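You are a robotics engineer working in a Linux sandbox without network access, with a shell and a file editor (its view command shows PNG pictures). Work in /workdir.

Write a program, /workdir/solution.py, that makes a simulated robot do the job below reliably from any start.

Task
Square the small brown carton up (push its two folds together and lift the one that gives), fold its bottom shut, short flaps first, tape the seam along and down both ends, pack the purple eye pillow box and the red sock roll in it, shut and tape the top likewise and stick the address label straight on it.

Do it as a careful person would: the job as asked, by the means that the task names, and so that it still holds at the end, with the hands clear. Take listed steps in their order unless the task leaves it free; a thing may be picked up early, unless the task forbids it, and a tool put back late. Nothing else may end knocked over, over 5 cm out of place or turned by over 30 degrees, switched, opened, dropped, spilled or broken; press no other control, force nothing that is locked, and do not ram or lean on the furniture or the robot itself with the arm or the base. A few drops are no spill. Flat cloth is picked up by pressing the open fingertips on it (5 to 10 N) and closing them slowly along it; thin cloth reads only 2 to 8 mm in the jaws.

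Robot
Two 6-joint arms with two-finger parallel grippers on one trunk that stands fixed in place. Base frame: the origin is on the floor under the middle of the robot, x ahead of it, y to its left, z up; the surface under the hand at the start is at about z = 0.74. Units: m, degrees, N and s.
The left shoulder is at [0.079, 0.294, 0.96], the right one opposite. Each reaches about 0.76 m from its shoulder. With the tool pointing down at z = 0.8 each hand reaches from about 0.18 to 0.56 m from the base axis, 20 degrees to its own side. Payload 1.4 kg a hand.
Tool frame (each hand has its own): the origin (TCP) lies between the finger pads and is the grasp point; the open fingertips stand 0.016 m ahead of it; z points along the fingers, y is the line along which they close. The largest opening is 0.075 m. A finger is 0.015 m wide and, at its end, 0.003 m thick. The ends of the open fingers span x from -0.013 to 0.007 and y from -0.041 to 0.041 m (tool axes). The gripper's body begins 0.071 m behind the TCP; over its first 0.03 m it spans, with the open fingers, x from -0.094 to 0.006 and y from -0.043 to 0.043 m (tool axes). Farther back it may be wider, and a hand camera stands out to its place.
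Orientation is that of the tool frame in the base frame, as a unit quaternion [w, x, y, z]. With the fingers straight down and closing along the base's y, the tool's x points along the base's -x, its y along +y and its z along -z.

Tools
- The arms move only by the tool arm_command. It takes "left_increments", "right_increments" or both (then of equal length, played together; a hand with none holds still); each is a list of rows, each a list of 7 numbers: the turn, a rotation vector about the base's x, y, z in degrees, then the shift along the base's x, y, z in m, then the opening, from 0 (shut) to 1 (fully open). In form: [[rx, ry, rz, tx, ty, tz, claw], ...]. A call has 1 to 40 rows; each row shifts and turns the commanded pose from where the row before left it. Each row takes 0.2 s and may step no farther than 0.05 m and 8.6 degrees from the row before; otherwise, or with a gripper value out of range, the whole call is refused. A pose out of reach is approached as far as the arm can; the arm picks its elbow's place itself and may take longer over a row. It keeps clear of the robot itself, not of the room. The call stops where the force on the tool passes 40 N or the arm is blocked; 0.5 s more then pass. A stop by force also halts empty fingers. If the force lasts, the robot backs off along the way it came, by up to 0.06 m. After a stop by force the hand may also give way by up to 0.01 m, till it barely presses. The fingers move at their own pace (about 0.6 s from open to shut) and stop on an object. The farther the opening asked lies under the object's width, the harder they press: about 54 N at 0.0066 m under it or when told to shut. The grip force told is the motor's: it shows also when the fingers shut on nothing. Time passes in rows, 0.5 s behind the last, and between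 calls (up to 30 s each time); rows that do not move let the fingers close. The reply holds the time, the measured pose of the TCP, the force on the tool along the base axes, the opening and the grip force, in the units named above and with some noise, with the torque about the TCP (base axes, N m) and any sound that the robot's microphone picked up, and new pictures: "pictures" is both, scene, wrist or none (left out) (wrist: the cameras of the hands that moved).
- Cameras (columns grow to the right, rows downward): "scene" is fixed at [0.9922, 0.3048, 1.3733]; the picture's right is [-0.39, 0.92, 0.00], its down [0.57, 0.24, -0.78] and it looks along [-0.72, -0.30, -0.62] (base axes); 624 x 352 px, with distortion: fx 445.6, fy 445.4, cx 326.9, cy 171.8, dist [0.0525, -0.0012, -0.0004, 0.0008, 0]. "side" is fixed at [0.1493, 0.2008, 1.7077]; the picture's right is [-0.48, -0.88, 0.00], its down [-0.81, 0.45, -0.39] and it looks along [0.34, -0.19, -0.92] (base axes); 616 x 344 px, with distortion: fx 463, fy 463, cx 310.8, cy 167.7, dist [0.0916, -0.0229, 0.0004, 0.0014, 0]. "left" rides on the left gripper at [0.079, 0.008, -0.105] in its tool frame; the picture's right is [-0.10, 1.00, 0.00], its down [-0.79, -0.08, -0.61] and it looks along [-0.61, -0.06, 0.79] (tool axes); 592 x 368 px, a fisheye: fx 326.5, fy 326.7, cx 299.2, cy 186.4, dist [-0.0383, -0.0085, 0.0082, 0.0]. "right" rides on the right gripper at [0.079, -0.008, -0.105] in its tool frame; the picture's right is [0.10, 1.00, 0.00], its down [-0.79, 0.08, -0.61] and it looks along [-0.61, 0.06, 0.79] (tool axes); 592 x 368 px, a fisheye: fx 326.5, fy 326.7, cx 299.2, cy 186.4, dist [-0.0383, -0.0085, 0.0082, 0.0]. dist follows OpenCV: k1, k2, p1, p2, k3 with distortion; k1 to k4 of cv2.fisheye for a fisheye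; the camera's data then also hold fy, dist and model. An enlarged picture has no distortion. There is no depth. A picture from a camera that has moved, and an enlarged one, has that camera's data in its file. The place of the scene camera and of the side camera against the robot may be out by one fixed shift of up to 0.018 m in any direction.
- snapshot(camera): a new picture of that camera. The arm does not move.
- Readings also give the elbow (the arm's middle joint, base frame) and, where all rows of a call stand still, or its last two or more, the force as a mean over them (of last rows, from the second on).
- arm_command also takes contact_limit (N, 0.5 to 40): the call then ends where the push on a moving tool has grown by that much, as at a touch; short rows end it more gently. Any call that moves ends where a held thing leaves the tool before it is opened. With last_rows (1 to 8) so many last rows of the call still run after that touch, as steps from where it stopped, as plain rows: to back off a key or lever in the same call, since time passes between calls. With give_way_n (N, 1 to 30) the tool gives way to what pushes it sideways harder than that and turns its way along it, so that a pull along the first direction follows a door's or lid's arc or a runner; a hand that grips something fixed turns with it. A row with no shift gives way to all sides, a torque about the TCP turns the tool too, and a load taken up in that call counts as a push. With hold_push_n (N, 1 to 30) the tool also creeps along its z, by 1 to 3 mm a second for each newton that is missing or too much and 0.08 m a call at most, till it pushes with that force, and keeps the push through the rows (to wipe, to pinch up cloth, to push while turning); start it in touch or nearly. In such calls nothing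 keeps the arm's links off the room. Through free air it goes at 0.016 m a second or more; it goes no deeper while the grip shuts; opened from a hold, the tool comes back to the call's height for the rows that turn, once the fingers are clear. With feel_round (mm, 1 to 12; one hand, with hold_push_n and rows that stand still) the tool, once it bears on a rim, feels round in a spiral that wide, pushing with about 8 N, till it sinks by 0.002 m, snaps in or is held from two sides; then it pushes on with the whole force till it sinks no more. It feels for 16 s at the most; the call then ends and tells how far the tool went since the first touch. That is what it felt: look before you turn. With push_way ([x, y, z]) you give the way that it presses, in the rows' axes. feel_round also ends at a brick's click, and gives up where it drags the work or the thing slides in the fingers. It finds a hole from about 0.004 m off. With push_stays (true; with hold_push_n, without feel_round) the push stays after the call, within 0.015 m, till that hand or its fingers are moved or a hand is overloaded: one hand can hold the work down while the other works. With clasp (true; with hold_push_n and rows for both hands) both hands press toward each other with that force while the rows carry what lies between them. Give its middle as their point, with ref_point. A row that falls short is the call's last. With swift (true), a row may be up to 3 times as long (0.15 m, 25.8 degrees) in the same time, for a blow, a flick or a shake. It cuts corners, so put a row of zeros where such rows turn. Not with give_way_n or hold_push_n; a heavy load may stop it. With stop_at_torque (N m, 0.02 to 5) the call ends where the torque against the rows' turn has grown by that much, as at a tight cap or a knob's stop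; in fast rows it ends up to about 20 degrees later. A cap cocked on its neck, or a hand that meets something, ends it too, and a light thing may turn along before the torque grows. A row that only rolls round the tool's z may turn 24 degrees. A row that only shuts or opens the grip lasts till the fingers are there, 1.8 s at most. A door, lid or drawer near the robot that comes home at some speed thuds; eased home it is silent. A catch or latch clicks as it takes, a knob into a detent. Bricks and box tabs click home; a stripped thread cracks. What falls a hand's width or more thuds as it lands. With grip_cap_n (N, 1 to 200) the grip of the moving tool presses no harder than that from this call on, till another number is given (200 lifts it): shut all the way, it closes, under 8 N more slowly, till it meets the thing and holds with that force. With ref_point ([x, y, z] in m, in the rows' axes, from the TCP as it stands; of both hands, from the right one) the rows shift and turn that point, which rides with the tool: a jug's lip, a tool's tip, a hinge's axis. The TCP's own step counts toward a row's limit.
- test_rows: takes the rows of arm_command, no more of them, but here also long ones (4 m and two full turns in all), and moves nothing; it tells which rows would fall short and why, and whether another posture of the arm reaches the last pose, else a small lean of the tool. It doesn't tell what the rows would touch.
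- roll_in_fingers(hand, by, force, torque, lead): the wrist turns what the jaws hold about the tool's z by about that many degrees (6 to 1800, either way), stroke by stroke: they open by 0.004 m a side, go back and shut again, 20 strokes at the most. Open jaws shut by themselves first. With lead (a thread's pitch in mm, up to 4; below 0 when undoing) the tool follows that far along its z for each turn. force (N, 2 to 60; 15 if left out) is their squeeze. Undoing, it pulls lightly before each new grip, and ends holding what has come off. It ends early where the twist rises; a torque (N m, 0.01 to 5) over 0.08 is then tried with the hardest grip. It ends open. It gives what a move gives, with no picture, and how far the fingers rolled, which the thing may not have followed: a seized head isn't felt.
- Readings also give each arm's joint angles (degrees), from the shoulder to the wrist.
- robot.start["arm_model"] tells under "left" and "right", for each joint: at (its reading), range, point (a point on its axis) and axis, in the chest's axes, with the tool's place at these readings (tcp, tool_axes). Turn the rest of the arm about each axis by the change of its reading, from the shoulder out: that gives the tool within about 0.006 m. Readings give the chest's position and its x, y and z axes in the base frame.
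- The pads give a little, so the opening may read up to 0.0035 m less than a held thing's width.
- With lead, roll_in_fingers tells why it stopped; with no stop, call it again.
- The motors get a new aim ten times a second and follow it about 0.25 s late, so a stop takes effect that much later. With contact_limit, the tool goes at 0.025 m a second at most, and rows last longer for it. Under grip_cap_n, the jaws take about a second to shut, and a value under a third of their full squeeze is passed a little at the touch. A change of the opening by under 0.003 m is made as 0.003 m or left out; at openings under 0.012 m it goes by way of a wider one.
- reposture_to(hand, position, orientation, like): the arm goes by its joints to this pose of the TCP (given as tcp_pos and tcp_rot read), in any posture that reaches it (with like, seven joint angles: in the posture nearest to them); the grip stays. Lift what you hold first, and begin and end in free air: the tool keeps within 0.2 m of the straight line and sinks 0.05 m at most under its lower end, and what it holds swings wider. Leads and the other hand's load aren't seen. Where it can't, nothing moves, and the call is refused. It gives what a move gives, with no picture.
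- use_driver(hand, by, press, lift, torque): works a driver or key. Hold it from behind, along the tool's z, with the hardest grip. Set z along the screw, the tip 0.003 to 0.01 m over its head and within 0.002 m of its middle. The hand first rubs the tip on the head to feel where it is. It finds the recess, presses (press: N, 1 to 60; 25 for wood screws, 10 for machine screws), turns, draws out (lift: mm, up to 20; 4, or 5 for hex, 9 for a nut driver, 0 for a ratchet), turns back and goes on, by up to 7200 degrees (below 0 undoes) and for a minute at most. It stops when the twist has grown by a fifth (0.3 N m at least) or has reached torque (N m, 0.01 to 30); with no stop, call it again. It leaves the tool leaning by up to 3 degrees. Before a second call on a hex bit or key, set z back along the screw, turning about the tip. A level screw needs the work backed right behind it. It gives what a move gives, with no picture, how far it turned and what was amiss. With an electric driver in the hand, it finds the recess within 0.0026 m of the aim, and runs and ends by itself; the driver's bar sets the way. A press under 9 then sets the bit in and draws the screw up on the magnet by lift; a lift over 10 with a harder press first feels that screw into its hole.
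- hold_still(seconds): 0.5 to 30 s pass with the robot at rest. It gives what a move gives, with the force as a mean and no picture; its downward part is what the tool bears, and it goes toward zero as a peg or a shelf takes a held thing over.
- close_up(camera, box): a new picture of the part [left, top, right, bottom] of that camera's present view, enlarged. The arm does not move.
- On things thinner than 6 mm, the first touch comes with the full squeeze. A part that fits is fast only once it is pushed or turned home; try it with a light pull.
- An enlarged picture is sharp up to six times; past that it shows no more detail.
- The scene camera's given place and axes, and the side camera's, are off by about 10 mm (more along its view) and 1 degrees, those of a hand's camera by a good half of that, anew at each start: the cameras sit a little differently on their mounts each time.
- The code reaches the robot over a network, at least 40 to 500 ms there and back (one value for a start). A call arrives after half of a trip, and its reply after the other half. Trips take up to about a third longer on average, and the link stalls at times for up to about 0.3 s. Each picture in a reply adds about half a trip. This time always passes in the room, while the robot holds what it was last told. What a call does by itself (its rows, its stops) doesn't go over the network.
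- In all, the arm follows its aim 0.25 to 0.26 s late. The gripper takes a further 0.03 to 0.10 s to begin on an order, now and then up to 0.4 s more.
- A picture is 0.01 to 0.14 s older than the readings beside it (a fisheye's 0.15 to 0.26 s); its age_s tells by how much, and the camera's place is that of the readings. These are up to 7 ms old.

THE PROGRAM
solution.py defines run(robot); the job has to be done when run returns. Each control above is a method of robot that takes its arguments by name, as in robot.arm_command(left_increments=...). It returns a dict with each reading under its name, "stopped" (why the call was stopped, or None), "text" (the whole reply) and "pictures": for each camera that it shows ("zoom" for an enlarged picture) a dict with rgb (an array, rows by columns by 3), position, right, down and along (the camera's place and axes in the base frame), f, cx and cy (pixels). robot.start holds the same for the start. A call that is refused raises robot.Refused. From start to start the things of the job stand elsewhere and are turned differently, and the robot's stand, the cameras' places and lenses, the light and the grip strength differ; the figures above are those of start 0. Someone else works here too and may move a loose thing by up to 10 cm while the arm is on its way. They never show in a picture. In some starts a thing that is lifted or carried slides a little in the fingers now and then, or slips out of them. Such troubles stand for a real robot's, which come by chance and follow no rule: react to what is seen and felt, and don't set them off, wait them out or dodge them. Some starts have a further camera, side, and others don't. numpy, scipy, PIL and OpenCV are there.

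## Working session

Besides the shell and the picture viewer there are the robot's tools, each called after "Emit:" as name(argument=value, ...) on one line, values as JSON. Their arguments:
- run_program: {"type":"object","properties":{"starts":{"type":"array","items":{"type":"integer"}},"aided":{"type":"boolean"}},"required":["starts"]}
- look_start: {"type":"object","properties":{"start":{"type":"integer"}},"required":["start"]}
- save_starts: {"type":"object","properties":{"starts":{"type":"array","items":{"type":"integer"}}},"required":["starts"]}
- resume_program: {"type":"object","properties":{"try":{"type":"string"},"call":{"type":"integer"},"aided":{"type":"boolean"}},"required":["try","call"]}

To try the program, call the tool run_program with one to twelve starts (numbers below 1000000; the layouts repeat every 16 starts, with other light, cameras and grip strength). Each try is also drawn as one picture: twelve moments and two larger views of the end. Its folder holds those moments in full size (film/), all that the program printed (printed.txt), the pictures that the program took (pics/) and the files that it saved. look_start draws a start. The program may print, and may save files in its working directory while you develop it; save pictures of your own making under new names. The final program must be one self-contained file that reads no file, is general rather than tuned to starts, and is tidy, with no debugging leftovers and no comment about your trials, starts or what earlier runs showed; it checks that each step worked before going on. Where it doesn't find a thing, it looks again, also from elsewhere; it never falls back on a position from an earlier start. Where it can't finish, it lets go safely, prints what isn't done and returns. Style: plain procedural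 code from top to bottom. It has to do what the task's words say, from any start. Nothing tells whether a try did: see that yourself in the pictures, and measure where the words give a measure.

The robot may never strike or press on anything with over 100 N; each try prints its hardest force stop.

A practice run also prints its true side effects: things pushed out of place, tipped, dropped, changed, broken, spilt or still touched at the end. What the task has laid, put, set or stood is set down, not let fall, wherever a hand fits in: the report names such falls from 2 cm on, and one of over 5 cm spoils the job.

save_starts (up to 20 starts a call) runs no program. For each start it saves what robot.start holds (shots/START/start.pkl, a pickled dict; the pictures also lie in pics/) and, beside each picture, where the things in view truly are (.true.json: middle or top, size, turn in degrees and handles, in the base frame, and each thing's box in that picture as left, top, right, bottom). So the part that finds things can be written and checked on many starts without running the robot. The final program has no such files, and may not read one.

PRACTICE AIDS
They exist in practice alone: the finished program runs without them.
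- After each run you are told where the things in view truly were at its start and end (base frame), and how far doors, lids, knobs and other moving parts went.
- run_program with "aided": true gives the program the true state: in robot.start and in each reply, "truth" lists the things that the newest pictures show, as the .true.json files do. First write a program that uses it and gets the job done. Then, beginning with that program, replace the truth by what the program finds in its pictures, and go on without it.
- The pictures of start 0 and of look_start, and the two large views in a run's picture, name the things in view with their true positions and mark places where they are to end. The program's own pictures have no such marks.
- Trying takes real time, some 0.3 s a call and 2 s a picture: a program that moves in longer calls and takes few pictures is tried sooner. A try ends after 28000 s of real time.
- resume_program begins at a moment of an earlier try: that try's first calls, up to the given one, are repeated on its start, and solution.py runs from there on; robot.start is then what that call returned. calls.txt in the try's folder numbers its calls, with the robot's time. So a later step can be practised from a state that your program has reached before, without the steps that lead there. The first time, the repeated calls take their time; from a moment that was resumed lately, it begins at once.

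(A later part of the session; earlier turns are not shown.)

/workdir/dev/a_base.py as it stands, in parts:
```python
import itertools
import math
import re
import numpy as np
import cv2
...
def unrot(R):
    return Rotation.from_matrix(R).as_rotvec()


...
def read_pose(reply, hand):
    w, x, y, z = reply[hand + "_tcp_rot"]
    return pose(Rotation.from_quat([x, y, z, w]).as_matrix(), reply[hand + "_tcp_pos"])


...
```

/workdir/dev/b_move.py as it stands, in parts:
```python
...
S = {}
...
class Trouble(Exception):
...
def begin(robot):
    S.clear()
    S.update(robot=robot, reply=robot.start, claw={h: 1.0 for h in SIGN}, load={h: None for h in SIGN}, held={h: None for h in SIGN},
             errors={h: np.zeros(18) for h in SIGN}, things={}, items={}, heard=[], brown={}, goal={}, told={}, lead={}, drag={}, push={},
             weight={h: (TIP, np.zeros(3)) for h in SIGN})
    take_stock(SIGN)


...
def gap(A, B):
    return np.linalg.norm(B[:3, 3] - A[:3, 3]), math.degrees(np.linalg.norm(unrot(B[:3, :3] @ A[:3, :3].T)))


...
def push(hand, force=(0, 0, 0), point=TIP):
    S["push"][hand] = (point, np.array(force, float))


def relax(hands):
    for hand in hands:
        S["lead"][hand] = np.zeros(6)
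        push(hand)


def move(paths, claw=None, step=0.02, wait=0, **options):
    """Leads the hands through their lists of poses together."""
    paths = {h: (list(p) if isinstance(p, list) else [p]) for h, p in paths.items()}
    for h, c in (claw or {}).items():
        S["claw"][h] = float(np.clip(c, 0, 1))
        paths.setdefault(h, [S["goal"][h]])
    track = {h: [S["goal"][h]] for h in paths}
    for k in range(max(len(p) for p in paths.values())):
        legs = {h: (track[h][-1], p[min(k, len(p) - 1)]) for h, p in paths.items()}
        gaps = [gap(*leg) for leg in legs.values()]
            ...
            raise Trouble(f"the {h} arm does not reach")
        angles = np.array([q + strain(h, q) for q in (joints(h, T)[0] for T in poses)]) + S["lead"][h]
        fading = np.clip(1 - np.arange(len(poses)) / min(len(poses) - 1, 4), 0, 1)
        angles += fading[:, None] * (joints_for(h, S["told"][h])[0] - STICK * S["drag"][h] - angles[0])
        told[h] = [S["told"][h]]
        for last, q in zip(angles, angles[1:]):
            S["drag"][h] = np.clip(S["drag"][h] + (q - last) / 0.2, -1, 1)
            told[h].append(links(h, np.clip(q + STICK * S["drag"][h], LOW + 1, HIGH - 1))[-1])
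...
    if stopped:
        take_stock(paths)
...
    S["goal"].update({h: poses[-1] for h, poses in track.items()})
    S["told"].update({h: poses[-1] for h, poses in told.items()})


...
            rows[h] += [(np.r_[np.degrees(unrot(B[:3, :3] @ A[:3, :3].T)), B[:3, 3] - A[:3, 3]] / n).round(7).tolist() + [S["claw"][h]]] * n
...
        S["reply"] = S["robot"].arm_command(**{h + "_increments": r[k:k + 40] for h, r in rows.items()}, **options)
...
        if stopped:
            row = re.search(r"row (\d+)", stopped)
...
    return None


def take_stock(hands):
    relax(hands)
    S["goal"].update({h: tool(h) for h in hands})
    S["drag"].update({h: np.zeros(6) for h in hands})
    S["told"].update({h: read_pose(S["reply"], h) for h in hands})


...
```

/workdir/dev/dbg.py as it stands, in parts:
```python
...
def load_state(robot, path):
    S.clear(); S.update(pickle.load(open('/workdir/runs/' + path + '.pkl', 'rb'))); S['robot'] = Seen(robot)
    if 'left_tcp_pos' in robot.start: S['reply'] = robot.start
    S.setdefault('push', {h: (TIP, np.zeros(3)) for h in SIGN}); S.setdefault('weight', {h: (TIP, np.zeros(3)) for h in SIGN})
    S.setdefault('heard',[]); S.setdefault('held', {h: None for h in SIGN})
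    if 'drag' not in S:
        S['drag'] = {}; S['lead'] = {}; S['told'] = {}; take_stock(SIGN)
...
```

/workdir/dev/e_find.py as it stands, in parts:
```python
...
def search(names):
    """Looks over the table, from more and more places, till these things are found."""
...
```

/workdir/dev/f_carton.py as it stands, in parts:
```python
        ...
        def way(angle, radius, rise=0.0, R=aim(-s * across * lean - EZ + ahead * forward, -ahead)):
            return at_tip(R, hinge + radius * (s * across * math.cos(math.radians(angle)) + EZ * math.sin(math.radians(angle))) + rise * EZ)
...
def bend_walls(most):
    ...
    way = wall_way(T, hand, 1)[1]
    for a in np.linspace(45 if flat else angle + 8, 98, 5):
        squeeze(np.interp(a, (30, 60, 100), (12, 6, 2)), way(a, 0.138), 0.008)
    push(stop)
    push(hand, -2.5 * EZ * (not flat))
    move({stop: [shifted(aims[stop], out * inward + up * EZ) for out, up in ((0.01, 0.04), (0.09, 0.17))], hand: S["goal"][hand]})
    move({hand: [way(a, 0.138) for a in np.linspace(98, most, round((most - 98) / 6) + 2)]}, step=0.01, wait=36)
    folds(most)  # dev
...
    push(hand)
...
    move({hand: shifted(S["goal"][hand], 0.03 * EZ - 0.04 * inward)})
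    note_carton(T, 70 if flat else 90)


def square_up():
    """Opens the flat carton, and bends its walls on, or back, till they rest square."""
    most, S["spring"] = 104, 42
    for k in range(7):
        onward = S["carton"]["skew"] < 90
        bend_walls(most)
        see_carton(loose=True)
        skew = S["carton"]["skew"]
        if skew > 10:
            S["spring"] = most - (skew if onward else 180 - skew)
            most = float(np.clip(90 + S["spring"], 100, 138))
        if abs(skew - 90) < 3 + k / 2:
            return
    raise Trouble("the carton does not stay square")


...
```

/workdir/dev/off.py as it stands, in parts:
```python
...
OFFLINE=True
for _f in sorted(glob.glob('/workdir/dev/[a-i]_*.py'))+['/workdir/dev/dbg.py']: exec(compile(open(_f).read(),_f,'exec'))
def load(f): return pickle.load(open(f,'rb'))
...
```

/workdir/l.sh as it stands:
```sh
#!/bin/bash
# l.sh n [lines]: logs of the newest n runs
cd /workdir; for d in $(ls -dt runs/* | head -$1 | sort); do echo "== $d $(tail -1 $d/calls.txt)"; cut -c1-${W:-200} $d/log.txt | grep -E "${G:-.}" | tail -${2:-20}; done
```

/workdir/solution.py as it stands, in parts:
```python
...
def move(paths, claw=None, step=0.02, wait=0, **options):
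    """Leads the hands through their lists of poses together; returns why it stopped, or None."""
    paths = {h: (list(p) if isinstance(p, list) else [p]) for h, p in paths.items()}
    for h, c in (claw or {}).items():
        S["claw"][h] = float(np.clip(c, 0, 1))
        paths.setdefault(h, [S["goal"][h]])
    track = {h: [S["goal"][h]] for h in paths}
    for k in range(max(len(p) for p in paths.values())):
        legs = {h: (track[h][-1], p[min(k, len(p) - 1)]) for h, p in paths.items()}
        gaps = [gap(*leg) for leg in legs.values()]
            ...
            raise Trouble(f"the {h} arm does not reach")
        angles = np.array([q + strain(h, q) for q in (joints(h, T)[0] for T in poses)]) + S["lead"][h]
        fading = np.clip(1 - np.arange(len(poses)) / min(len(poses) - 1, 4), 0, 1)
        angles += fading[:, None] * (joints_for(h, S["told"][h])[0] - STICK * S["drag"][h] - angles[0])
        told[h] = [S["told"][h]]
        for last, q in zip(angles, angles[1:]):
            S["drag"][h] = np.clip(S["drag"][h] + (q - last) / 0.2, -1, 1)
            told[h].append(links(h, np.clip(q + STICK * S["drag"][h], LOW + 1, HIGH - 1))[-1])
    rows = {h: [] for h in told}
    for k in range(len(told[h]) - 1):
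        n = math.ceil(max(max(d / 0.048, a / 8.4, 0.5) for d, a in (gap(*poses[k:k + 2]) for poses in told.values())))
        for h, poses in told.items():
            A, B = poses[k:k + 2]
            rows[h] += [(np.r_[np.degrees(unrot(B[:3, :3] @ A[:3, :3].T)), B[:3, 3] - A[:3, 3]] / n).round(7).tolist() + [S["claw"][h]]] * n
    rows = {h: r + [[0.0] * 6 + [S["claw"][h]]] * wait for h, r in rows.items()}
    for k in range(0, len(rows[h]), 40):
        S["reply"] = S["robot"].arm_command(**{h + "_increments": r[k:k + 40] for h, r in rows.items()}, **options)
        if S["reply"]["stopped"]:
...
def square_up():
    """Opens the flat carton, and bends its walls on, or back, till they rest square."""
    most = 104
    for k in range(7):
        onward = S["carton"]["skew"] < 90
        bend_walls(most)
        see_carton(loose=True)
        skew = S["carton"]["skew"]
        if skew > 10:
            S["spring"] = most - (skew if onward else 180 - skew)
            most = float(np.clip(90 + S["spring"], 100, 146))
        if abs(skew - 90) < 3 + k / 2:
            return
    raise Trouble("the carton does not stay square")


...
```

Emit:
run_program(starts=[33,34,35,37], aided=true)

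```text
start 33: the program ran to its end; ended at 440 s after 220 calls; force stops 0; side effects: none; picture: runs/078_start33/film.png
truly, at the start (base frame, m): small brown carton middle [0.478, -0.006, 0.742], turned -100.0 degrees; purple eye pillow box middle [0.428, 0.217, 0.758], turned 174.0 degrees; small brown carton inside top [0.434, 0.002, 0.818], turned -100.0 degrees; red sock roll middle [0.425, -0.303, 0.76], turned -84.0 degrees; address label middle [0.576, 0.331, 0.815], turned -94.0 degrees; small brown carton back bottom flap middle [0.364, -0.138, 0.751], turned to 0.0 degrees (shut 90.0, open 0.0); small brown carton right bottom flap middle [0.362, -0.173, 0.744], turned to -0.0 degrees (shut 90.0, open 0.0); small brown carton front bottom flap middle [0.391, 0.01, 0.742], turned to 0.0 degrees (shut 90.0, open 0.0); small brown carton back wall middle [0.452, -0.154, 0.751], turned to 178.0 degrees (shut 90.0, open 0.0); small brown carton left bottom flap middle [0.401, 0.043, 0.748], turned to 0.0 degrees (shut 90.0, open 0.0); small brown carton left wall middle [0.484, 0.028, 0.748], turned to 2.0 degrees (shut 90.0, open 0.0); small brown carton back top flap middle [0.539, -0.169, 0.751], turned to 0.0 degrees (shut 90.0, open 0.0); small brown carton front top flap middle [0.566, -0.022, 0.742], turned to 0.0 degrees (shut 90.0, open 0.0); small brown carton left top flap middle [0.568, 0.013, 0.748], turned to 0.0 degrees (shut 90.0, open 0.0); label feeder middle [0.602, 0.329, 0.777], turned -94.0 degrees
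truly, at the end (base frame, m): small brown carton middle [0.359, -0.136, 0.866], turned -43.0 degrees; purple eye pillow box middle [0.372, 0.317, 0.758], turned -6.0 degrees; red sock roll middle [0.427, -0.319, 0.76], turned -83.0 degrees; address label middle [0.576, 0.331, 0.815], turned -94.0 degrees; small brown carton front bottom flap middle [0.376, -0.118, 0.946], turned to 39.9 degrees (shut 90.0, open 0.0); small brown carton left bottom flap middle [0.36, -0.033, 0.914], turned to 89.2 degrees (shut 90.0, open 0.0); small brown carton back bottom flap middle [0.451, -0.049, 0.944], turned to 45.4 degrees (shut 90.0, open 0.0); small brown carton left wall middle [0.333, -0.006, 0.866], turned to 87.4 degrees (shut 90.0, open 0.0); small brown carton right bottom flap middle [0.469, -0.132, 0.914], turned to 89.2 degrees (shut 90.0, open 0.0); small brown carton back wall middle [0.469, -0.029, 0.866], turned to 92.6 degrees (shut 90.0, open 0.0); small brown carton right wall middle [0.496, -0.159, 0.866], turned to 87.4 degrees (shut 90.0, open 0.0); small brown carton front top flap middle [0.36, -0.136, 0.778], turned to 0.5 degrees (shut 90.0, open 0.0); small brown carton left top flap middle [0.334, -0.006, 0.782], turned to 1.3 degrees (shut 90.0, open 0.0); small brown carton back top flap middle [0.468, -0.03, 0.778], turned to 2.1 degrees (shut 90.0, open 0.0); small brown carton right top flap middle [0.496, -0.16, 0.782], turned to -0.0 degrees (shut 90.0, open 0.0)
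truly, parts that move: small brown carton back bottom flap turns from 90 (shut) to 0 (open) degrees: 0 at the start, -1.8 to 87.4 on the way, 45.4 at the end; small brown carton right bottom flap turns from 90 (shut) to 0 (open) degrees: -0 at the start, -0 to 152.9 on the way, 89.2 at the end; small brown carton front bottom flap turns from 90 (shut) to 0 (open) degrees: 0 at the start, -1.8 to 79.8 on the way, 39.9 at the end; small brown carton back wall turns from 90 (shut) to 0 (open) degrees: 178 at the start, 45 to 178 on the way, 92.6 at the end; small brown carton left bottom flap turns from 90 (shut) to 0 (open) degrees: 0 at the start, 0 to 155.1 on the way, 89.2 at the end; small brown carton left wall turns from 90 (shut) to 0 (open) degrees: 2 at the start, 2 to 135 on the way, 87.4 at the end; small brown carton back top flap turns from 90 (shut) to 0 (open) degrees: 0 at the start, 0 to 7.7 on the way, 2.1 at the end; small brown carton front top flap turns from 90 (shut) to 0 (open) degrees: 0 at the start, -0.7 to 2.3 on the way, 0.5 at the end

start 34: the program ran to its end; ended at 390 s after 225 calls; force stops 0; side effects: none; picture: runs/078_start34/film.png
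truly, at the start (base frame, m): small brown carton middle [0.379, 0.129, 0.742], turned -89.0 degrees; purple eye pillow box middle [0.356, 0.342, 0.758], turned 92.0 degrees; small brown carton inside top [0.334, 0.128, 0.818], turned -89.0 degrees; red sock roll middle [0.371, -0.178, 0.76], turned -87.0 degrees; address label middle [0.499, 0.44, 0.815], turned -105.0 degrees; small brown carton back bottom flap middle [0.292, -0.022, 0.751], turned to 0.0 degrees (shut 90.0, open 0.0); small brown carton back wall middle [0.381, -0.021, 0.751], turned to 178.0 degrees (shut 90.0, open 0.0); small brown carton left bottom flap middle [0.294, 0.163, 0.748], turned to 0.0 degrees (shut 90.0, open 0.0); small brown carton front bottom flap middle [0.29, 0.128, 0.742], turned to 0.0 degrees (shut 90.0, open 0.0); small brown carton right wall middle [0.381, -0.056, 0.744], turned to 2.0 degrees (shut 90.0, open 0.0); small brown carton left wall middle [0.379, 0.164, 0.748], turned to 2.0 degrees (shut 90.0, open 0.0); label feeder middle [0.525, 0.433, 0.777], turned -105.0 degrees; small brown carton left top flap middle [0.464, 0.165, 0.748], turned to 0.0 degrees (shut 90.0, open 0.0); small brown carton back top flap middle [0.47, -0.02, 0.751], turned to 0.0 degrees (shut 90.0, open 0.0); small brown carton front top flap middle [0.468, 0.13, 0.742], turned to 0.0 degrees (shut 90.0, open 0.0)
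truly, at the end (base frame, m): small brown carton middle [0.373, -0.169, 0.866], turned -47.0 degrees; purple eye pillow box middle [0.356, 0.342, 0.758], turned 92.0 degrees; small brown carton inside top [0.43, -0.117, 0.911], turned -47.0 degrees; red sock roll middle [0.375, -0.325, 0.76], turned -88.0 degrees; address label middle [0.499, 0.44, 0.815], turned -105.0 degrees; small brown carton left bottom flap middle [0.38, -0.062, 0.915], turned to 87.0 degrees (shut 90.0, open 0.0); small brown carton front bottom flap middle [0.391, -0.153, 0.947], turned to 38.4 degrees (shut 90.0, open 0.0); small brown carton back bottom flap middle [0.465, -0.082, 0.944], turned to 45.1 degrees (shut 90.0, open 0.0); small brown carton left wall middle [0.353, -0.034, 0.866], turned to 90.5 degrees (shut 90.0, open 0.0); small brown carton right bottom flap middle [0.479, -0.171, 0.915], turned to 87.8 degrees (shut 90.0, open 0.0); small brown carton back wall middle [0.485, -0.064, 0.866], turned to 89.5 degrees (shut 90.0, open 0.0); small brown carton left top flap middle [0.354, -0.035, 0.782], turned to 1.3 degrees (shut 90.0, open 0.0); small brown carton right wall middle [0.505, -0.199, 0.866], turned to 90.5 degrees (shut 90.0, open 0.0); small brown carton front top flap middle [0.374, -0.168, 0.778], turned to 1.5 degrees (shut 90.0, open 0.0); small brown carton back top flap middle [0.485, -0.064, 0.778], turned to 1.2 degrees (shut 90.0, open 0.0); small brown carton right top flap middle [0.505, -0.199, 0.782], turned to -0.0 degrees (shut 90.0, open 0.0)
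truly, parts that move: small brown carton back bottom flap turns from 90 (shut) to 0 (open) degrees: 0 at the start, -5.4 to 89 on the way, 45.1 at the end; small brown carton back wall turns from 90 (shut) to 0 (open) degrees: 178 at the start, 45 to 178 on the way, 89.5 at the end; small brown carton left bottom flap turns from 90 (shut) to 0 (open) degrees: 0 at the start, 0 to 147.3 on the way, 87 at the end; small brown carton front bottom flap turns from 90 (shut) to 0 (open) degrees: 0 at the start, -6.5 to 78.7 on the way, 38.4 at the end; small brown carton right wall turns from 90 (shut) to 0 (open) degrees: 2 at the start, 2 to 135 on the way, 90.5 at the end; small brown carton left wall turns from 90 (shut) to 0 (open) degrees: 2 at the start, 2 to 135 on the way, 90.5 at the end; small brown carton left top flap turns from 90 (shut) to 0 (open) degrees: 0 at the start, 0 to 3.6 on the way, 1.3 at the end; small brown carton back top flap turns from 90 (shut) to 0 (open) degrees: 0 at the start, 0 to 8.9 on the way, 1.2 at the end

start 35: the program ran to its end; ended at 491 s after 240 calls; force stops 0; side effects: none; picture: runs/078_start35/film.png
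truly, at the start (base frame, m): purple eye pillow box middle [0.367, 0.347, 0.758], turned -47.0 degrees; small brown carton inside top [0.387, 0.155, 0.818], turned -114.0 degrees; red sock roll middle [0.464, -0.202, 0.76], turned -94.0 degrees; address label middle [0.542, 0.448, 0.815], turned -113.0 degrees; small brown carton back bottom flap middle [0.285, 0.036, 0.751], turned to 0.0 degrees (shut 90.0, open 0.0); small brown carton back wall middle [0.367, 0.0, 0.751], turned to 178.0 degrees (shut 90.0, open 0.0); small brown carton left bottom flap middle [0.364, 0.203, 0.748], turned to 0.0 degrees (shut 90.0, open 0.0); small brown carton front bottom flap middle [0.346, 0.173, 0.742], turned to 0.0 degrees (shut 90.0, open 0.0); small brown carton back top flap middle [0.448, -0.036, 0.751], turned to 0.0 degrees (shut 90.0, open 0.0); small brown carton left wall middle [0.442, 0.169, 0.748], turned to 2.0 degrees (shut 90.0, open 0.0); small brown carton left top flap middle [0.519, 0.134, 0.748], turned to 0.0 degrees (shut 90.0, open 0.0); small brown carton front top flap middle [0.509, 0.101, 0.742], turned to 0.0 degrees (shut 90.0, open 0.0); label feeder middle [0.566, 0.438, 0.777], turned -113.0 degrees
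truly, at the end (base frame, m): small brown carton middle [0.368, -0.157, 0.866], turned -50.0 degrees; purple eye pillow box middle [0.348, 0.371, 0.758], turned -46.0 degrees; small brown carton inside top [0.426, -0.107, 0.911], turned -50.0 degrees; red sock roll middle [0.341, -0.322, 0.76], turned -94.0 degrees; address label middle [0.542, 0.448, 0.815], turned -113.0 degrees; small brown carton front bottom flap middle [0.387, -0.141, 0.946], turned to 40.6 degrees (shut 90.0, open 0.0); small brown carton left bottom flap middle [0.38, -0.054, 0.912], turned to 91.7 degrees (shut 90.0, open 0.0); small brown carton back bottom flap middle [0.468, -0.08, 0.944], turned to 45.9 degrees (shut 90.0, open 0.0); small brown carton left wall middle [0.356, -0.024, 0.866], turned to 87.7 degrees (shut 90.0, open 0.0); small brown carton right bottom flap middle [0.477, -0.165, 0.914], turned to 89.3 degrees (shut 90.0, open 0.0); small brown carton back wall middle [0.489, -0.062, 0.866], turned to 92.3 degrees (shut 90.0, open 0.0); small brown carton left top flap middle [0.357, -0.025, 0.782], turned to 1.3 degrees (shut 90.0, open 0.0); small brown carton right wall middle [0.5, -0.195, 0.866], turned to 87.7 degrees (shut 90.0, open 0.0); small brown carton front top flap middle [0.368, -0.157, 0.778], turned to 0.1 degrees (shut 90.0, open 0.0); small brown carton back top flap middle [0.488, -0.063, 0.778], turned to 1.3 degrees (shut 90.0, open 0.0); small brown carton right top flap middle [0.5, -0.195, 0.782], turned to 0.0 degrees (shut 90.0, open 0.0)
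truly, parts that move: small brown carton back bottom flap turns from 90 (shut) to 0 (open) degrees: 0 at the start, -2.2 to 87.9 on the way, 45.9 at the end; small brown carton back wall turns from 90 (shut) to 0 (open) degrees: 178 at the start, 45 to 178 on the way, 92.3 at the end; small brown carton left bottom flap turns from 90 (shut) to 0 (open) degrees: 0 at the start, 0 to 155.5 on the way, 91.7 at the end; small brown carton front bottom flap turns from 90 (shut) to 0 (open) degrees: 0 at the start, -1.4 to 78.7 on the way, 40.6 at the end; small brown carton back top flap turns from 90 (shut) to 0 (open) degrees: 0 at the start, 0 to 8.3 on the way, 1.3 at the end; small brown carton left wall turns from 90 (shut) to 0 (open) degrees: 2 at the start, 2 to 135 on the way, 87.7 at the end; small brown carton left top flap turns from 90 (shut) to 0 (open) degrees: 0 at the start, 0 to 1.9 on the way, 1.3 at the end; small brown carton front top flap turns from 90 (shut) to 0 (open) degrees: 0 at the start, -1.5 to 1.9 on the way, 0.1 at the end

start 37: the program ran to its end; ended at 292 s after 168 calls; force stops 0; side effects: mail carton right is still touched; mail carton back is still touched; mail carton left is still touched; picture: runs/078_start37/film.png
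truly, at the start (base frame, m): purple eye pillow box middle [0.43, 0.283, 0.758], turned -180.0 degrees; small brown carton inside top [0.442, 0.085, 0.818], turned -99.0 degrees; red sock roll middle [0.439, -0.249, 0.76], turned -108.0 degrees; address label middle [0.526, 0.343, 0.815], turned -80.0 degrees; small brown carton back bottom flap middle [0.375, -0.057, 0.751], turned to 0.0 degrees (shut 90.0, open 0.0); small brown carton back wall middle [0.463, -0.07, 0.751], turned to 178.0 degrees (shut 90.0, open 0.0); small brown carton right wall middle [0.458, -0.105, 0.744], turned to 2.0 degrees (shut 90.0, open 0.0); small brown carton left bottom flap middle [0.407, 0.126, 0.748], turned to 0.0 degrees (shut 90.0, open 0.0); small brown carton front bottom flap middle [0.398, 0.091, 0.742], turned to 0.0 degrees (shut 90.0, open 0.0); label feeder middle [0.552, 0.348, 0.777], turned -80.0 degrees; small brown carton left wall middle [0.491, 0.112, 0.748], turned to 2.0 degrees (shut 90.0, open 0.0); small brown carton back top flap middle [0.551, -0.084, 0.751], turned to 0.0 degrees (shut 90.0, open 0.0); small brown carton left top flap middle [0.575, 0.099, 0.748], turned to 0.0 degrees (shut 90.0, open 0.0); small brown carton front top flap middle [0.574, 0.064, 0.742], turned to 0.0 degrees (shut 90.0, open 0.0)
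truly, at the end (base frame, m): small brown carton middle [0.437, 0.06, 0.743], turned -76.0 degrees; purple eye pillow box middle [0.391, 0.313, 0.758], turned 178.0 degrees; small brown carton inside top [0.394, 0.048, 0.82], turned -76.0 degrees; red sock roll middle [0.403, -0.454, 0.76], turned -139.0 degrees; address label middle [0.526, 0.343, 0.815], turned -80.0 degrees; small brown carton left wall middle [0.409, 0.172, 0.821], turned to 93.5 degrees (shut 90.0, open 0.0); small brown carton right wall middle [0.462, -0.045, 0.819], turned to 93.5 degrees (shut 90.0, open 0.0); small brown carton left bottom flap middle [0.327, 0.152, 0.821], turned to 0.0 degrees (shut 90.0, open 0.0); small brown carton right bottom flap middle [0.38, -0.065, 0.819], turned to -0.0 degrees (shut 90.0, open 0.0); small brown carton back wall middle [0.435, 0.067, 0.896], turned to 86.5 degrees (shut 90.0, open 0.0); small brown carton left top flap middle [0.492, 0.191, 0.821], turned to 1.4 degrees (shut 90.0, open 0.0); small brown carton right top flap middle [0.545, -0.025, 0.818], turned to -0.0 degrees (shut 90.0, open 0.0); small brown carton front bottom flap middle [0.35, 0.038, 0.743], turned to 0.0 degrees (shut 90.0, open 0.0); small brown carton back bottom flap middle [0.349, 0.046, 0.896], turned to 0.0 degrees (shut 90.0, open 0.0); small brown carton back top flap middle [0.521, 0.088, 0.896], turned to 0.0 degrees (shut 90.0, open 0.0); label feeder middle [0.552, 0.348, 0.777], turned -80.0 degrees
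truly, parts that move: small brown carton back bottom flap turns from 90 (shut) to 0 (open) degrees: 0 at the start, 0 to 0 on the way, 0 at the end; small brown carton back wall turns from 90 (shut) to 0 (open) degrees: 178 at the start, 75.8 to 178 on the way, 86.5 at the end; small brown carton right wall turns from 90 (shut) to 0 (open) degrees: 2 at the start, 2 to 104.2 on the way, 93.5 at the end; small brown carton left bottom flap turns from 90 (shut) to 0 (open) degrees: 0 at the start, 0 to 0 on the way, 0 at the end; small brown carton front bottom flap turns from 90 (shut) to 0 (open) degrees: 0 at the start, 0 to 0 on the way, 0 at the end; small brown carton left wall turns from 90 (shut) to 0 (open) degrees: 2 at the start, 2 to 104.2 on the way, 93.5 at the end; small brown carton back top flap turns from 90 (shut) to 0 (open) degrees: 0 at the start, 0 to 0 on the way, 0 at the end; small brown carton left top flap turns from 90 (shut) to 0 (open) degrees: 0 at the start, 0 to 2.2 on the way, 1.4 at the end
```

```bash
cd /workdir && G='see|TROUBLE|CRASH|!|hover [sb]|took [sb]|stand|spring|rated|sk .* lift|long|stood' W=170 ./l.sh 4 30
```

```text
== runs/078_start33 220 439.6 s snapshot
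  hover sock [ 0.  0. -2.] 0.61 0.62
took sock 0.13 r t 134.5 p [ 0.4307 -0.3014  0.7721] err [ 0.9  0.6 -1.4] 0.1 F [-2.3, -1.1, 0.8] w 0.0518 m 62 
  hover box [ 3.  0. -2.] 0.75 0.8
took box 1.03 l t 161.9 p [0.4377 0.2161 0.7697] err [-0.3  0.1 -2.3] 0.3 F [-1.9, 2.0, 1.7] w 0.0515 m 44 
1 see t 189 mid [ 0.476 -0.079  0.746] hd -9.8 sk 2.0 sh 0.86 0.97/0.92 d [0 2] 0.5 | off [0 1 0] 0.5 sk 2 [0 0 0 0 0 0 0 0]
2 see t 214 mid [ 0.475 -0.051  0.746] hd 20.4 sk 2.0 sh 0.90 0.97/0.88 d [-39  23] 30.2 | off [-3  1  0] 0.1 sk 2 [0 0 0 0 0 0 0 0]
104 sk 107 lift 0 lf [135 744] L [ 91 165] R [-5 -2] [[0, -2], [-1, 2]]
3 see t 269 mid [0.456 0.005 0.806] hd 18.2 sk 56.0 sh 0.90 0.97/0.90 d [-2 15] -2.2 | off [0 1 0] 0.3 sk 57 [0 0 0 0 0 1 0 0]
137.97400113779264 sk 135 lift 0 lf [161 743] L [ 91 165] R [-10  -4] [[0, -1], [-4, 7]]
4 see t 318 mid [0.433 0.071 0.818] hd 18.7 sk 91.5 sh 0.69 0.95/0.92 d [-7 15] 0.5 | off [-2  1  0] 1.3 sk 92 [0 0 0 0 0 1 0 0]
stand up 0.56 left (-30, 1, -0.035, 34) [ 0.425  -0.1     0.8668]
5 see t 349 mid [ 0.418 -0.092  0.867] hd 42.9 sk 87.6 sh 0.75 0.93/0.88 d [-9 10] -1.1 | off [1 3 0] 0.7 sk 87 [0 0 1 0 1 1 0 0]
== stood t 349 real 28 call 169
spring 46.462681205965296 last 150.0783515074566
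rated 0.8808630951914658
6 see t 400 mid [ 0.413 -0.087  0.867] hd 44.2 sk 90.0 sh 0.72 0.91/0.89 d [-3  4] 1.3 | off [1 4 0] 1.3 sk 87 [-2 95 -2 95  0  1  1  0]
rated 1.0706704867101853
7 see t 439 mid [ 0.424 -0.083  0.867] hd 47.2 sk 87.7 sh 0.66 0.88/0.92 d [9 6] 3.0 | off [ 0 -1  0] 0.8 sk 87 [40 89 45 89  0  1  2  0]
== long t 439 real 51 call 220
== runs/078_start34 225 389.7 s snapshot
  hover sock [0. 0. 0.] 0.61 0.61
took sock 0.20 r t 124.8 p [ 0.375  -0.1731  0.7716] err [ 3.2 -0.9 -1.8] 0.8 F [0.2, 0.5, 0.9] w 0.0517 m 55 
1 see t 141 mid [0.381 0.058 0.746] hd 0.9 sk 2.0 sh 0.92 0.98/0.89 d [-1 -2] -0.5 | off [ 0 -2  0] 0.5 sk 2 [0 0 0 0 0 0 0 0]
2 see t 166 mid [ 0.411 -0.033  0.746] hd 18.3 sk 2.0 sh 0.78 0.97/0.86 d [-10  18] -1.7 | off [-1 -1  0] 0.6 sk 2 [0 0 0 0 0 0 0 0]
3 see t 190 mid [ 0.418 -0.044  0.746] hd 19.4 sk 2.0 sh 0.72 0.97/0.88 d [-5  6] -0.6 | off [-1 -1  0] 0.6 sk 2 [0 0 0 0 0 0 0 0]
104 sk 106 lift 0 lf [144 744] L [ 89 165] R [-6 -2] [[-2, -2], [-2, 2]]
4 see t 240 mid [0.39  0.035 0.806] hd 16.6 sk 56.2 sh 0.95 0.97/0.86 d [-11  36] -2.8 | off [ 1 -3  0] 0.3 sk 55 [0 0 0 0 0 1 0 0]
137.79595585904343 sk 135 lift 0 lf [196 743] L [ 86 168] R [-11  -6] [[0, -1], [-5, 7]]
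5 see t 285 mid [0.372 0.1   0.818] hd 14.5 sk 92.1 sh 0.87 0.97/0.91 d [-2 10] -2.2 | off [1 0 0] 0.9 sk 92 [0 0 0 0 0 1 0 0]
stand up -0.1 left (-45, 1, 0, 34) [ 0.425  -0.125   0.8668]
6 see t 316 mid [ 0.427 -0.121  0.867] hd 45.4 sk 86.6 sh 0.65 0.97/0.90 d [-1  7] 3.4 | off [0 3 0] 3.0 sk 89 [ 0  0 -1  0  1  1  0  0]
== stood t 316 real 32 call 174
spring 45.695539170919034 last 149.11942396364879
rated 0.8447439403924428
7 see t 360 mid [ 0.425 -0.122  0.867] hd 40.5 sk 91.0 sh 0.80 0.98/0.89 d [ 2 -5] -4.9 | off [2 0 0] 1.5 sk 91 [-2 85 -2 88  1  1  0  0]
rated 1.0564400456922312
8 see t 390 mid [ 0.43  -0.112  0.867] hd 42.8 sk 94.2 sh 0.62 0.91/0.92 d [8 7] 2.3 | off [ 0 -5  0] 0.6 sk 90 [38 87 45 88  2  1  1  0]
== long t 390 real 33 call 225
== runs/078_start35 240 490.1 s snapshot
  hover sock [ 0. -3.  0.] 0.57 0.58
took sock 1.01 r t 145.9 p [ 0.461  -0.1981  0.7731] err [ 4.   0.9 -0.9] 0.9 F [2.8, 0.7, 1.2] w 0.0522 m 37 
  hover box [0. 0. 0.] 0.81 0.81
took box 1.03 l t 172.4 p [0.3575 0.3497 0.7707] err [-1.   0.7 -1.3] 0.4 F [-1.2, -0.2, 1.9] w 0.0511 m 58 
1 see t 193 mid [0.391 0.07  0.746] hd -23.6 sk 2.0 sh 0.94 0.97/0.92 d [-1 -2] 0.0 | off [-1 -1  0] 0.1 sk 2 [0 0 0 0 0 0 0 0]
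2 see t 225 mid [ 0.404 -0.034  0.746] hd 6.0 sk 2.0 sh 0.95 0.98/0.87 d [-25 -98] 29.6 | off [ 0 -1  0] 0.1 sk 2 [0 0 0 0 0 0 0 0]
3 see t 251 mid [ 0.41  -0.043  0.746] hd 9.2 sk 2.0 sh 0.94 0.98/0.89 d [-4  7] -0.8 | off [0 0 0] 0.1 sk 2 [0 0 0 0 0 0 0 0]
104 sk 103 lift 0 lf [156 744] L [ 85 165] R [-6 -3] [[0, -2], [-1, 4]]
4 see t 313 mid [0.398 0.019 0.803] hd 9.6 sk 52.3 sh 0.95 0.97/0.90 d [-6 23] 0.4 | off [0 0 0] 0.1 sk 53 [0 0 0 0 0 1 0 0]
141.70416329730068 sk 135 lift 0 lf [192 743] L [ 80 164] R [-12  -7] [[0, -3], [-4, 6]]
5 see t 365 mid [0.385 0.095 0.818] hd 9.2 sk 92.0 sh 0.95 0.97/0.91 d [-3 18] -0.4 | off [0 0 0] 0.1 sk 92 [0 0 0 0 0 1 0 0]
stand up 0.17 left (-30, 1, -0.035, 34) [ 0.425  -0.125   0.8668]
6 see t 399 mid [ 0.42  -0.117  0.867] hd 41.3 sk 82.4 sh 0.90 0.97/0.90 d [-11  16] -0.7 | off [1 1 0] 0.3 sk 84 [0 0 0 0 2 1 0 0]
== stood t 399 real 31 call 186
spring 49.743358448754876 last 152.0
rated 0.8860344322661065
7 see t 454 mid [ 0.417 -0.116  0.867] hd 41.4 sk 88.1 sh 0.74 0.96/0.90 d [ 1 -5] 0.1 | off [1 0 0] 1.0 sk 87 [-1 96 -1 96  1  1  0  0]
rated 1.0725189387738545
8 see t 490 mid [ 0.424 -0.109  0.867] hd 40.5 sk 87.1 sh 0.72 0.90/0.92 d [6 8] -1.0 | off [-1 -2  0] 0.1 sk 88 [41 92 46 89  0  1  1  0]
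== long t 490 real 51 call 240
== runs/078_start37 168 292.1 s arm_command
  hover sock [3. 0. 0.] 0.57 0.59
took sock 1.02 r t 125.8 p [ 0.4404 -0.2386  0.7733] err [ 2.3  0.1 -0.2] 0.7 F [-3.1, -0.2, 0.6] w 0.0516 m 62 
  hover box [ 0.  0. -2.] 0.82 0.83
took box 0.76 l t 151.5 p [0.4267 0.2816 0.7689] err [-0.6 -0.4 -0.9] 0.0 F [-1.3, 0.2, 2.0] w 0.0513 m 43 
1 see t 169 mid [0.475 0.012 0.746] hd -7.0 sk 2.0 sh 0.93 0.97/0.92 d [-2  2] 0.7 | off [-2  3  0] 0.7 sk 2 [0 0 0 0 0 0 0 0]
2 see t 197 mid [ 0.48  -0.042  0.746] hd 17.2 sk 2.0 sh 0.61 0.97/0.86 d [-25 -57] 24.2 | off [2 3 0] 0.5 sk 2 [0 0 0 0 0 0 0 0]
3 see t 221 mid [ 0.476 -0.046  0.746] hd 19.6 sk 2.0 sh 0.95 0.97/0.86 d [-3  4] -0.4 | off [-2  2  0] 0.1 sk 2 [0 0 0 0 0 0 0 0]
104 sk 104 lift 0 lf [141 744] L [ 89 162] R [-4 -2] [[0, -1], [-1, 3]]
4 see t 274 mid [0.452 0.011 0.804] hd 15.1 sk 53.3 sh 0.84 0.97/0.88 d [-8 21] -4.5 | off [0 3 0] 0.5 sk 54 [0 0 0 0 0 1 0 0]
  ! 168 292.1 stopped in row 4 (right hand): the held thing left the tool; the commanded pose is now the measured one
TROUBLE a move was stopped: stopped in row 4 (right hand): the held thing left the tool; the commanded pose is now the measured one [('stage', 2230), ('square_up', 1333),
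```

```bash
cd /workdir && python3 - <<'E'
p='dev/b_move.py'; s=open(p).read()
a=s.index('    rows = {h: [] for h in told}\n'); b=s.index('def take_stock')
s=s[:a]+'''    stopped = play(told, wait, options)
    if stopped:
        take_stock(paths)
        raise Trouble("a move was " + stopped[:100])
    S["goal"].update({h: poses[-1] for h, poses in track.items()})
    S["told"].update({h: poses[-1] for h, poses in told.items()})


def play(told, wait, options):
    """Sends the arms' aims as rows, going on where only the card slid off a finger; returns why it stopped, or None."""
    rows, legs = {h: [] for h in told}, []
    for k, ends in enumerate(zip(*(zip(poses, poses[1:]) for poses in told.values())), 1):
        n = math.ceil(max(max(d / 0.048, a / 8.4, 0.5) for d, a in (gap(A, B) for A, B in ends)))
        legs += [k] * n
        for h, (A, B) in zip(told, ends):
            rows[h] += [(np.r_[np.degrees(unrot(B[:3, :3] @ A[:3, :3].T)), B[:3, 3] - A[:3, 3]] / n).round(7).tolist() + [S["claw"][h]]] * n
    rows, legs = {h: r + [[0.0] * 6 + [S["claw"][h]]] * wait for h, r in rows.items()}, legs + legs[-1:] * wait
    for k in range(0, len(legs), 40):
        S["reply"] = S["robot"].arm_command(**{h + "_increments": r[k:k + 40] for h, r in rows.items()}, **options)
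        S["heard"] += re.findall(r"rip|snap|thud", S["reply"]["text"].partition("heard")[2])
        stopped = S["reply"]["stopped"]
        if stopped and ("left the tool" not in stopped or any(S["held"][h] and h + " hand" in stopped for h in told)):
            return stopped
        if stopped:
            row = re.search(r"row (\\d+)", stopped)
            leg = legs[min(k + (int(row[1]) if row else 40), len(legs)) - 1]
            return play({h: [read_pose(S["reply"], h)] + poses[leg:] for h, poses in told.items()}, wait, options)
    return None


'''+s[b:]
s=s.replace('''together; returns why it stopped, or None."""''','''together."""''')
s=s.replace('things={}, items={},','things={}, items={}, heard=[],')
open(p,'w').write(s)
p='dev/a_base.py'; s=open(p).read()
s=s.replace("import math\n","import math\nimport re\n"); open(p,'w').write(s)
p='dev/dbg.py'; s=open(p).read()
s=s.replace("    S.setdefault('held',","    S.setdefault('heard',[]); S.setdefault('held',"); open(p,'w').write(s)
p='dev/f_carton.py'; s=open(p).read()
s=s.replace('''    push(hand)
    move({hand: [way(a, 0.152, 0.008) for a in np.arange(most - 10, most - 71, -10)]}, step=0.012)
''','''    rest = most - S["spring"]
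    move({hand: [way(a, 0.14) for a in np.linspace(most, rest, 8)]}, step=0.012)
    push(hand)
    move({hand: [way(rest - a, 0.152, 0.008) for a in (4, 14, 24)]}, step=0.012)
''')
s=s.replace("    most = 104\n","    most, S[\"spring\"] = 104, 42\n").replace("100, 146))","100, 138))")
open(p,'w').write(s)
E
grep -n "contact_limit" dev/[a-i]_*.py; cat dev/h_tape.py; grep -h -m3 "heard" runs/0[56]*_start0/log.txt | head -4
```

```text
# ---------------------------------------------------------------- taping

def gun_at(F, along, up, tilt, bank=0):
    """The gun's pose with its roller's middle at this place by the seam and its handle tilted forward."""
    R = turn(EY, tilt) @ turn(EX, bank) @ np.column_stack([-EZ, -EX, EY])
    return F @ at_tip(R, (along, 0, up), ROLLER)


def strokes(far, near):
    """The roller's places, the gun's tilts and the pushes (forward, down): to the first part of the top, and from there on."""
    first = [(-0.145, -0.045, far, 0, 0), (-0.128, -0.045, far, 0, 0), (-0.128, -0.045, far, 4, 0)]
    first += [(-0.128, z, far, 7, 0) for z in (-0.045, -0.033, -0.021, -0.01)]
    first += [(-0.128, -0.003, far + 5, 2, 0), (-0.122, 0.014, far / 2 - 5, 0, 0), (-0.1, 0.016, -10, 0, 0)]
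    first += [(-0.1, 0.011, -10, 0, down) for down in (0, 4, 8)] + [(s, 0.01, -10, 0, 8) for s in (-0.088, -0.076, -0.064, -0.052)]
    rest = [(s, 0.008, tilt, 0, 8) for s, tilt in zip(np.arange(-0.04, 0.105, 0.018), (-10, -10, -5, 0, 5, 10, 18, 26, 34))]
    rest += [(0.1, 0.008, 45, 0, 4), (0.104, 0.014, near - 12, 0, 0), (0.13, 0.012, near - 4, 0, 0), (0.132, -0.008, near, 0, 0),
             (0.13, -0.022, near, 0, 0), (0.125, -0.022, near, 0, 0)]
    rest += [(0.124, z, near, -4, 0) for z in (-0.022, -0.034, -0.046, -0.058, -0.068)]
    return first, rest


def plan_tape(F, H):
    """How well the seam at F can be taped; the gun's tilts at both walls; the left hand's poses across the seam and beside it."""
    load, claws = S["load"]["right"], dict(S["claw"])
    S["load"]["right"], S["claw"]["right"] = balls_at("gun", inv(H)), 0.3

    def stroke(stages):
        poses = [gun_at(F, *stage[:3]) @ H for stage in stages]
        return ease("right", poses, ("carton", "gun", "arm")), np.vstack([arm_balls("right", joints("right", T)[0]) for T in poses])

    def best_press(options, balls):
        rated = sorted(((ease("left", [T], ("carton", "arm")) - cost, T) for T, cost in options), key=lambda o: -o[0])
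        best = (-2, None)
        for rating, T in rated:
            if rating > best[0]:
                best = max(best, (min(rating, apart(arm_balls("left", joints("left", T)[0]), balls) / 0.03), T), key=lambda b: b[0])
        return best

    first = {far: stroke(strokes(far, 0)[0][::4]) for far in (-50, -42, -34, -26)}
    far = max(first, key=lambda f: min(first[f][0], 0.6) - f / 200)
    S["claw"]["left"] = 0.6
    across = best_press([(F @ at_tip(turn(EY, lean) @ aim(-EZ, roll * EX), (along, 0, 0)), abs(along - 0.05) * 5 + abs(lean - 20) / 200)
                         for along in (0.05, 0.065) for lean in range(10, 51, 8) for roll in (1, -1)], first[far][1])
    S["claw"]["left"] = 0.0
    options = [(F @ at_tip(turn(EZ, way) @ turn(EX, lean) @ turn(EZ, roll) @ aim(-EZ, EX), (along, -0.058, 0.002)), lean / 200 + abs(along) * 2)
               for along in (-0.04, 0, 0.04) for way in (0, 25, 50) for lean in (35, 50) for roll in range(0, 360, 30)]
    best = (-3, None, None)
    for near in (64, 58, 52):
        rating, balls = stroke(strokes(0, near)[1][::3] + [(0.124, -0.068, tilt) for tilt in (near, 34)])
        beside = best_press(options, balls)
        best = max(best, (min(rating, beside[0]) + near / 200 - 0.32, near, beside[1]), key=lambda b: b[0])
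    S["load"]["right"], S["claw"] = load, claws
    S["why"] = np.round([first[far][0], across[0], rating, beside[0]], 2)
    return min(first[far][0], across[0], best[0]), far, best[1], across[1], best[2]


def hold_flaps(T):
    """Catches both long flaps with the left hand's open fingers and presses them shut."""
    def way(rise, claw):
        return shifted(T, rise * EZ), claw
    travel("left", *way(0.075, 1.0), exact=True)
    follow({"left": way}, ((0.04, 1.0), (0.03, 0.9), (0.02, 0.8), (0.01, 0.7), (0.005, 0.65), (0, 0.6), (-0.003, 0.6), (-0.003, 0.6)))
    S["carton"]["flaps"][4 * upper_end():][:4] = 90
    note_carton()


def tape_seam():
    H, F = gun_grip(1, 15), seam()
    rating, far, near, across, beside = plan_tape(F, H)
    print("tape", rating, far, near, S["why"])
    travel("right", rest_pose("right"))
    hold_flaps(across)
    H = take_gun(H)

    def roll(along, up, tilt, forward=0, down=0):
        mend(["right"], 0.8)
        push("right", F[:3, :3] @ (forward, 0, -down), apply(inv(H), ROLLER))
        move({"right": gun_at(F, along, up, tilt) @ H}, step=0.006)
        trace_gun(F, H, (along, up, tilt))

    first, rest = strokes(far, near)
    travel("right", gun_at(F, -0.16, -0.02, far) @ H, exact=True)
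    push("left", -8 * EZ)
    move({"left": S["goal"]["left"]})
    for stage in first:
        roll(*stage)
    push("left")
    move({"left": S["goal"]["left"]})
    relax(["left"])
    move({"left": shifted(S["goal"]["left"], 0.04 * EZ - 0.02 * F[:3, 1])})
    travel("left", shifted(beside, 0.025 * EZ), 0.0, exact=True)
    move({"left": beside}, step=0.008)
    for force in (6, 12):
        mend(["left"], 0.8)
        push("left", -force * EZ)
        move({"left": beside})
    for stage in rest:
        if stage[2] == 45:
            push("left", -15 * EZ + 2 * F[:3, 0])
            move({"left": beside})
        roll(*stage)
    for tilt in range(near - 6, 27, -6):
        roll(0.124, -0.068, tilt, -4)
        if "snap" in S["reply"]["text"]:
            break
    roll(0.142, -0.068, tilt)
    relax(["right"])
    move({"right": gun_at(F, 0.16, 0.03, 30) @ H}, step=0.015)
    push("left")
    move({"left": beside})
    relax(["left"])
    move({"left": shifted(beside, 0.04 * EZ - 0.02 * F[:3, 1])})
    put_gun(S["park"], H)
  ! 14 346.2 heard: rip
  ! 34 377.1 heard: snap
  ! 48 398.9 heard: rip
  ! 23 340.6 heard: rip
```

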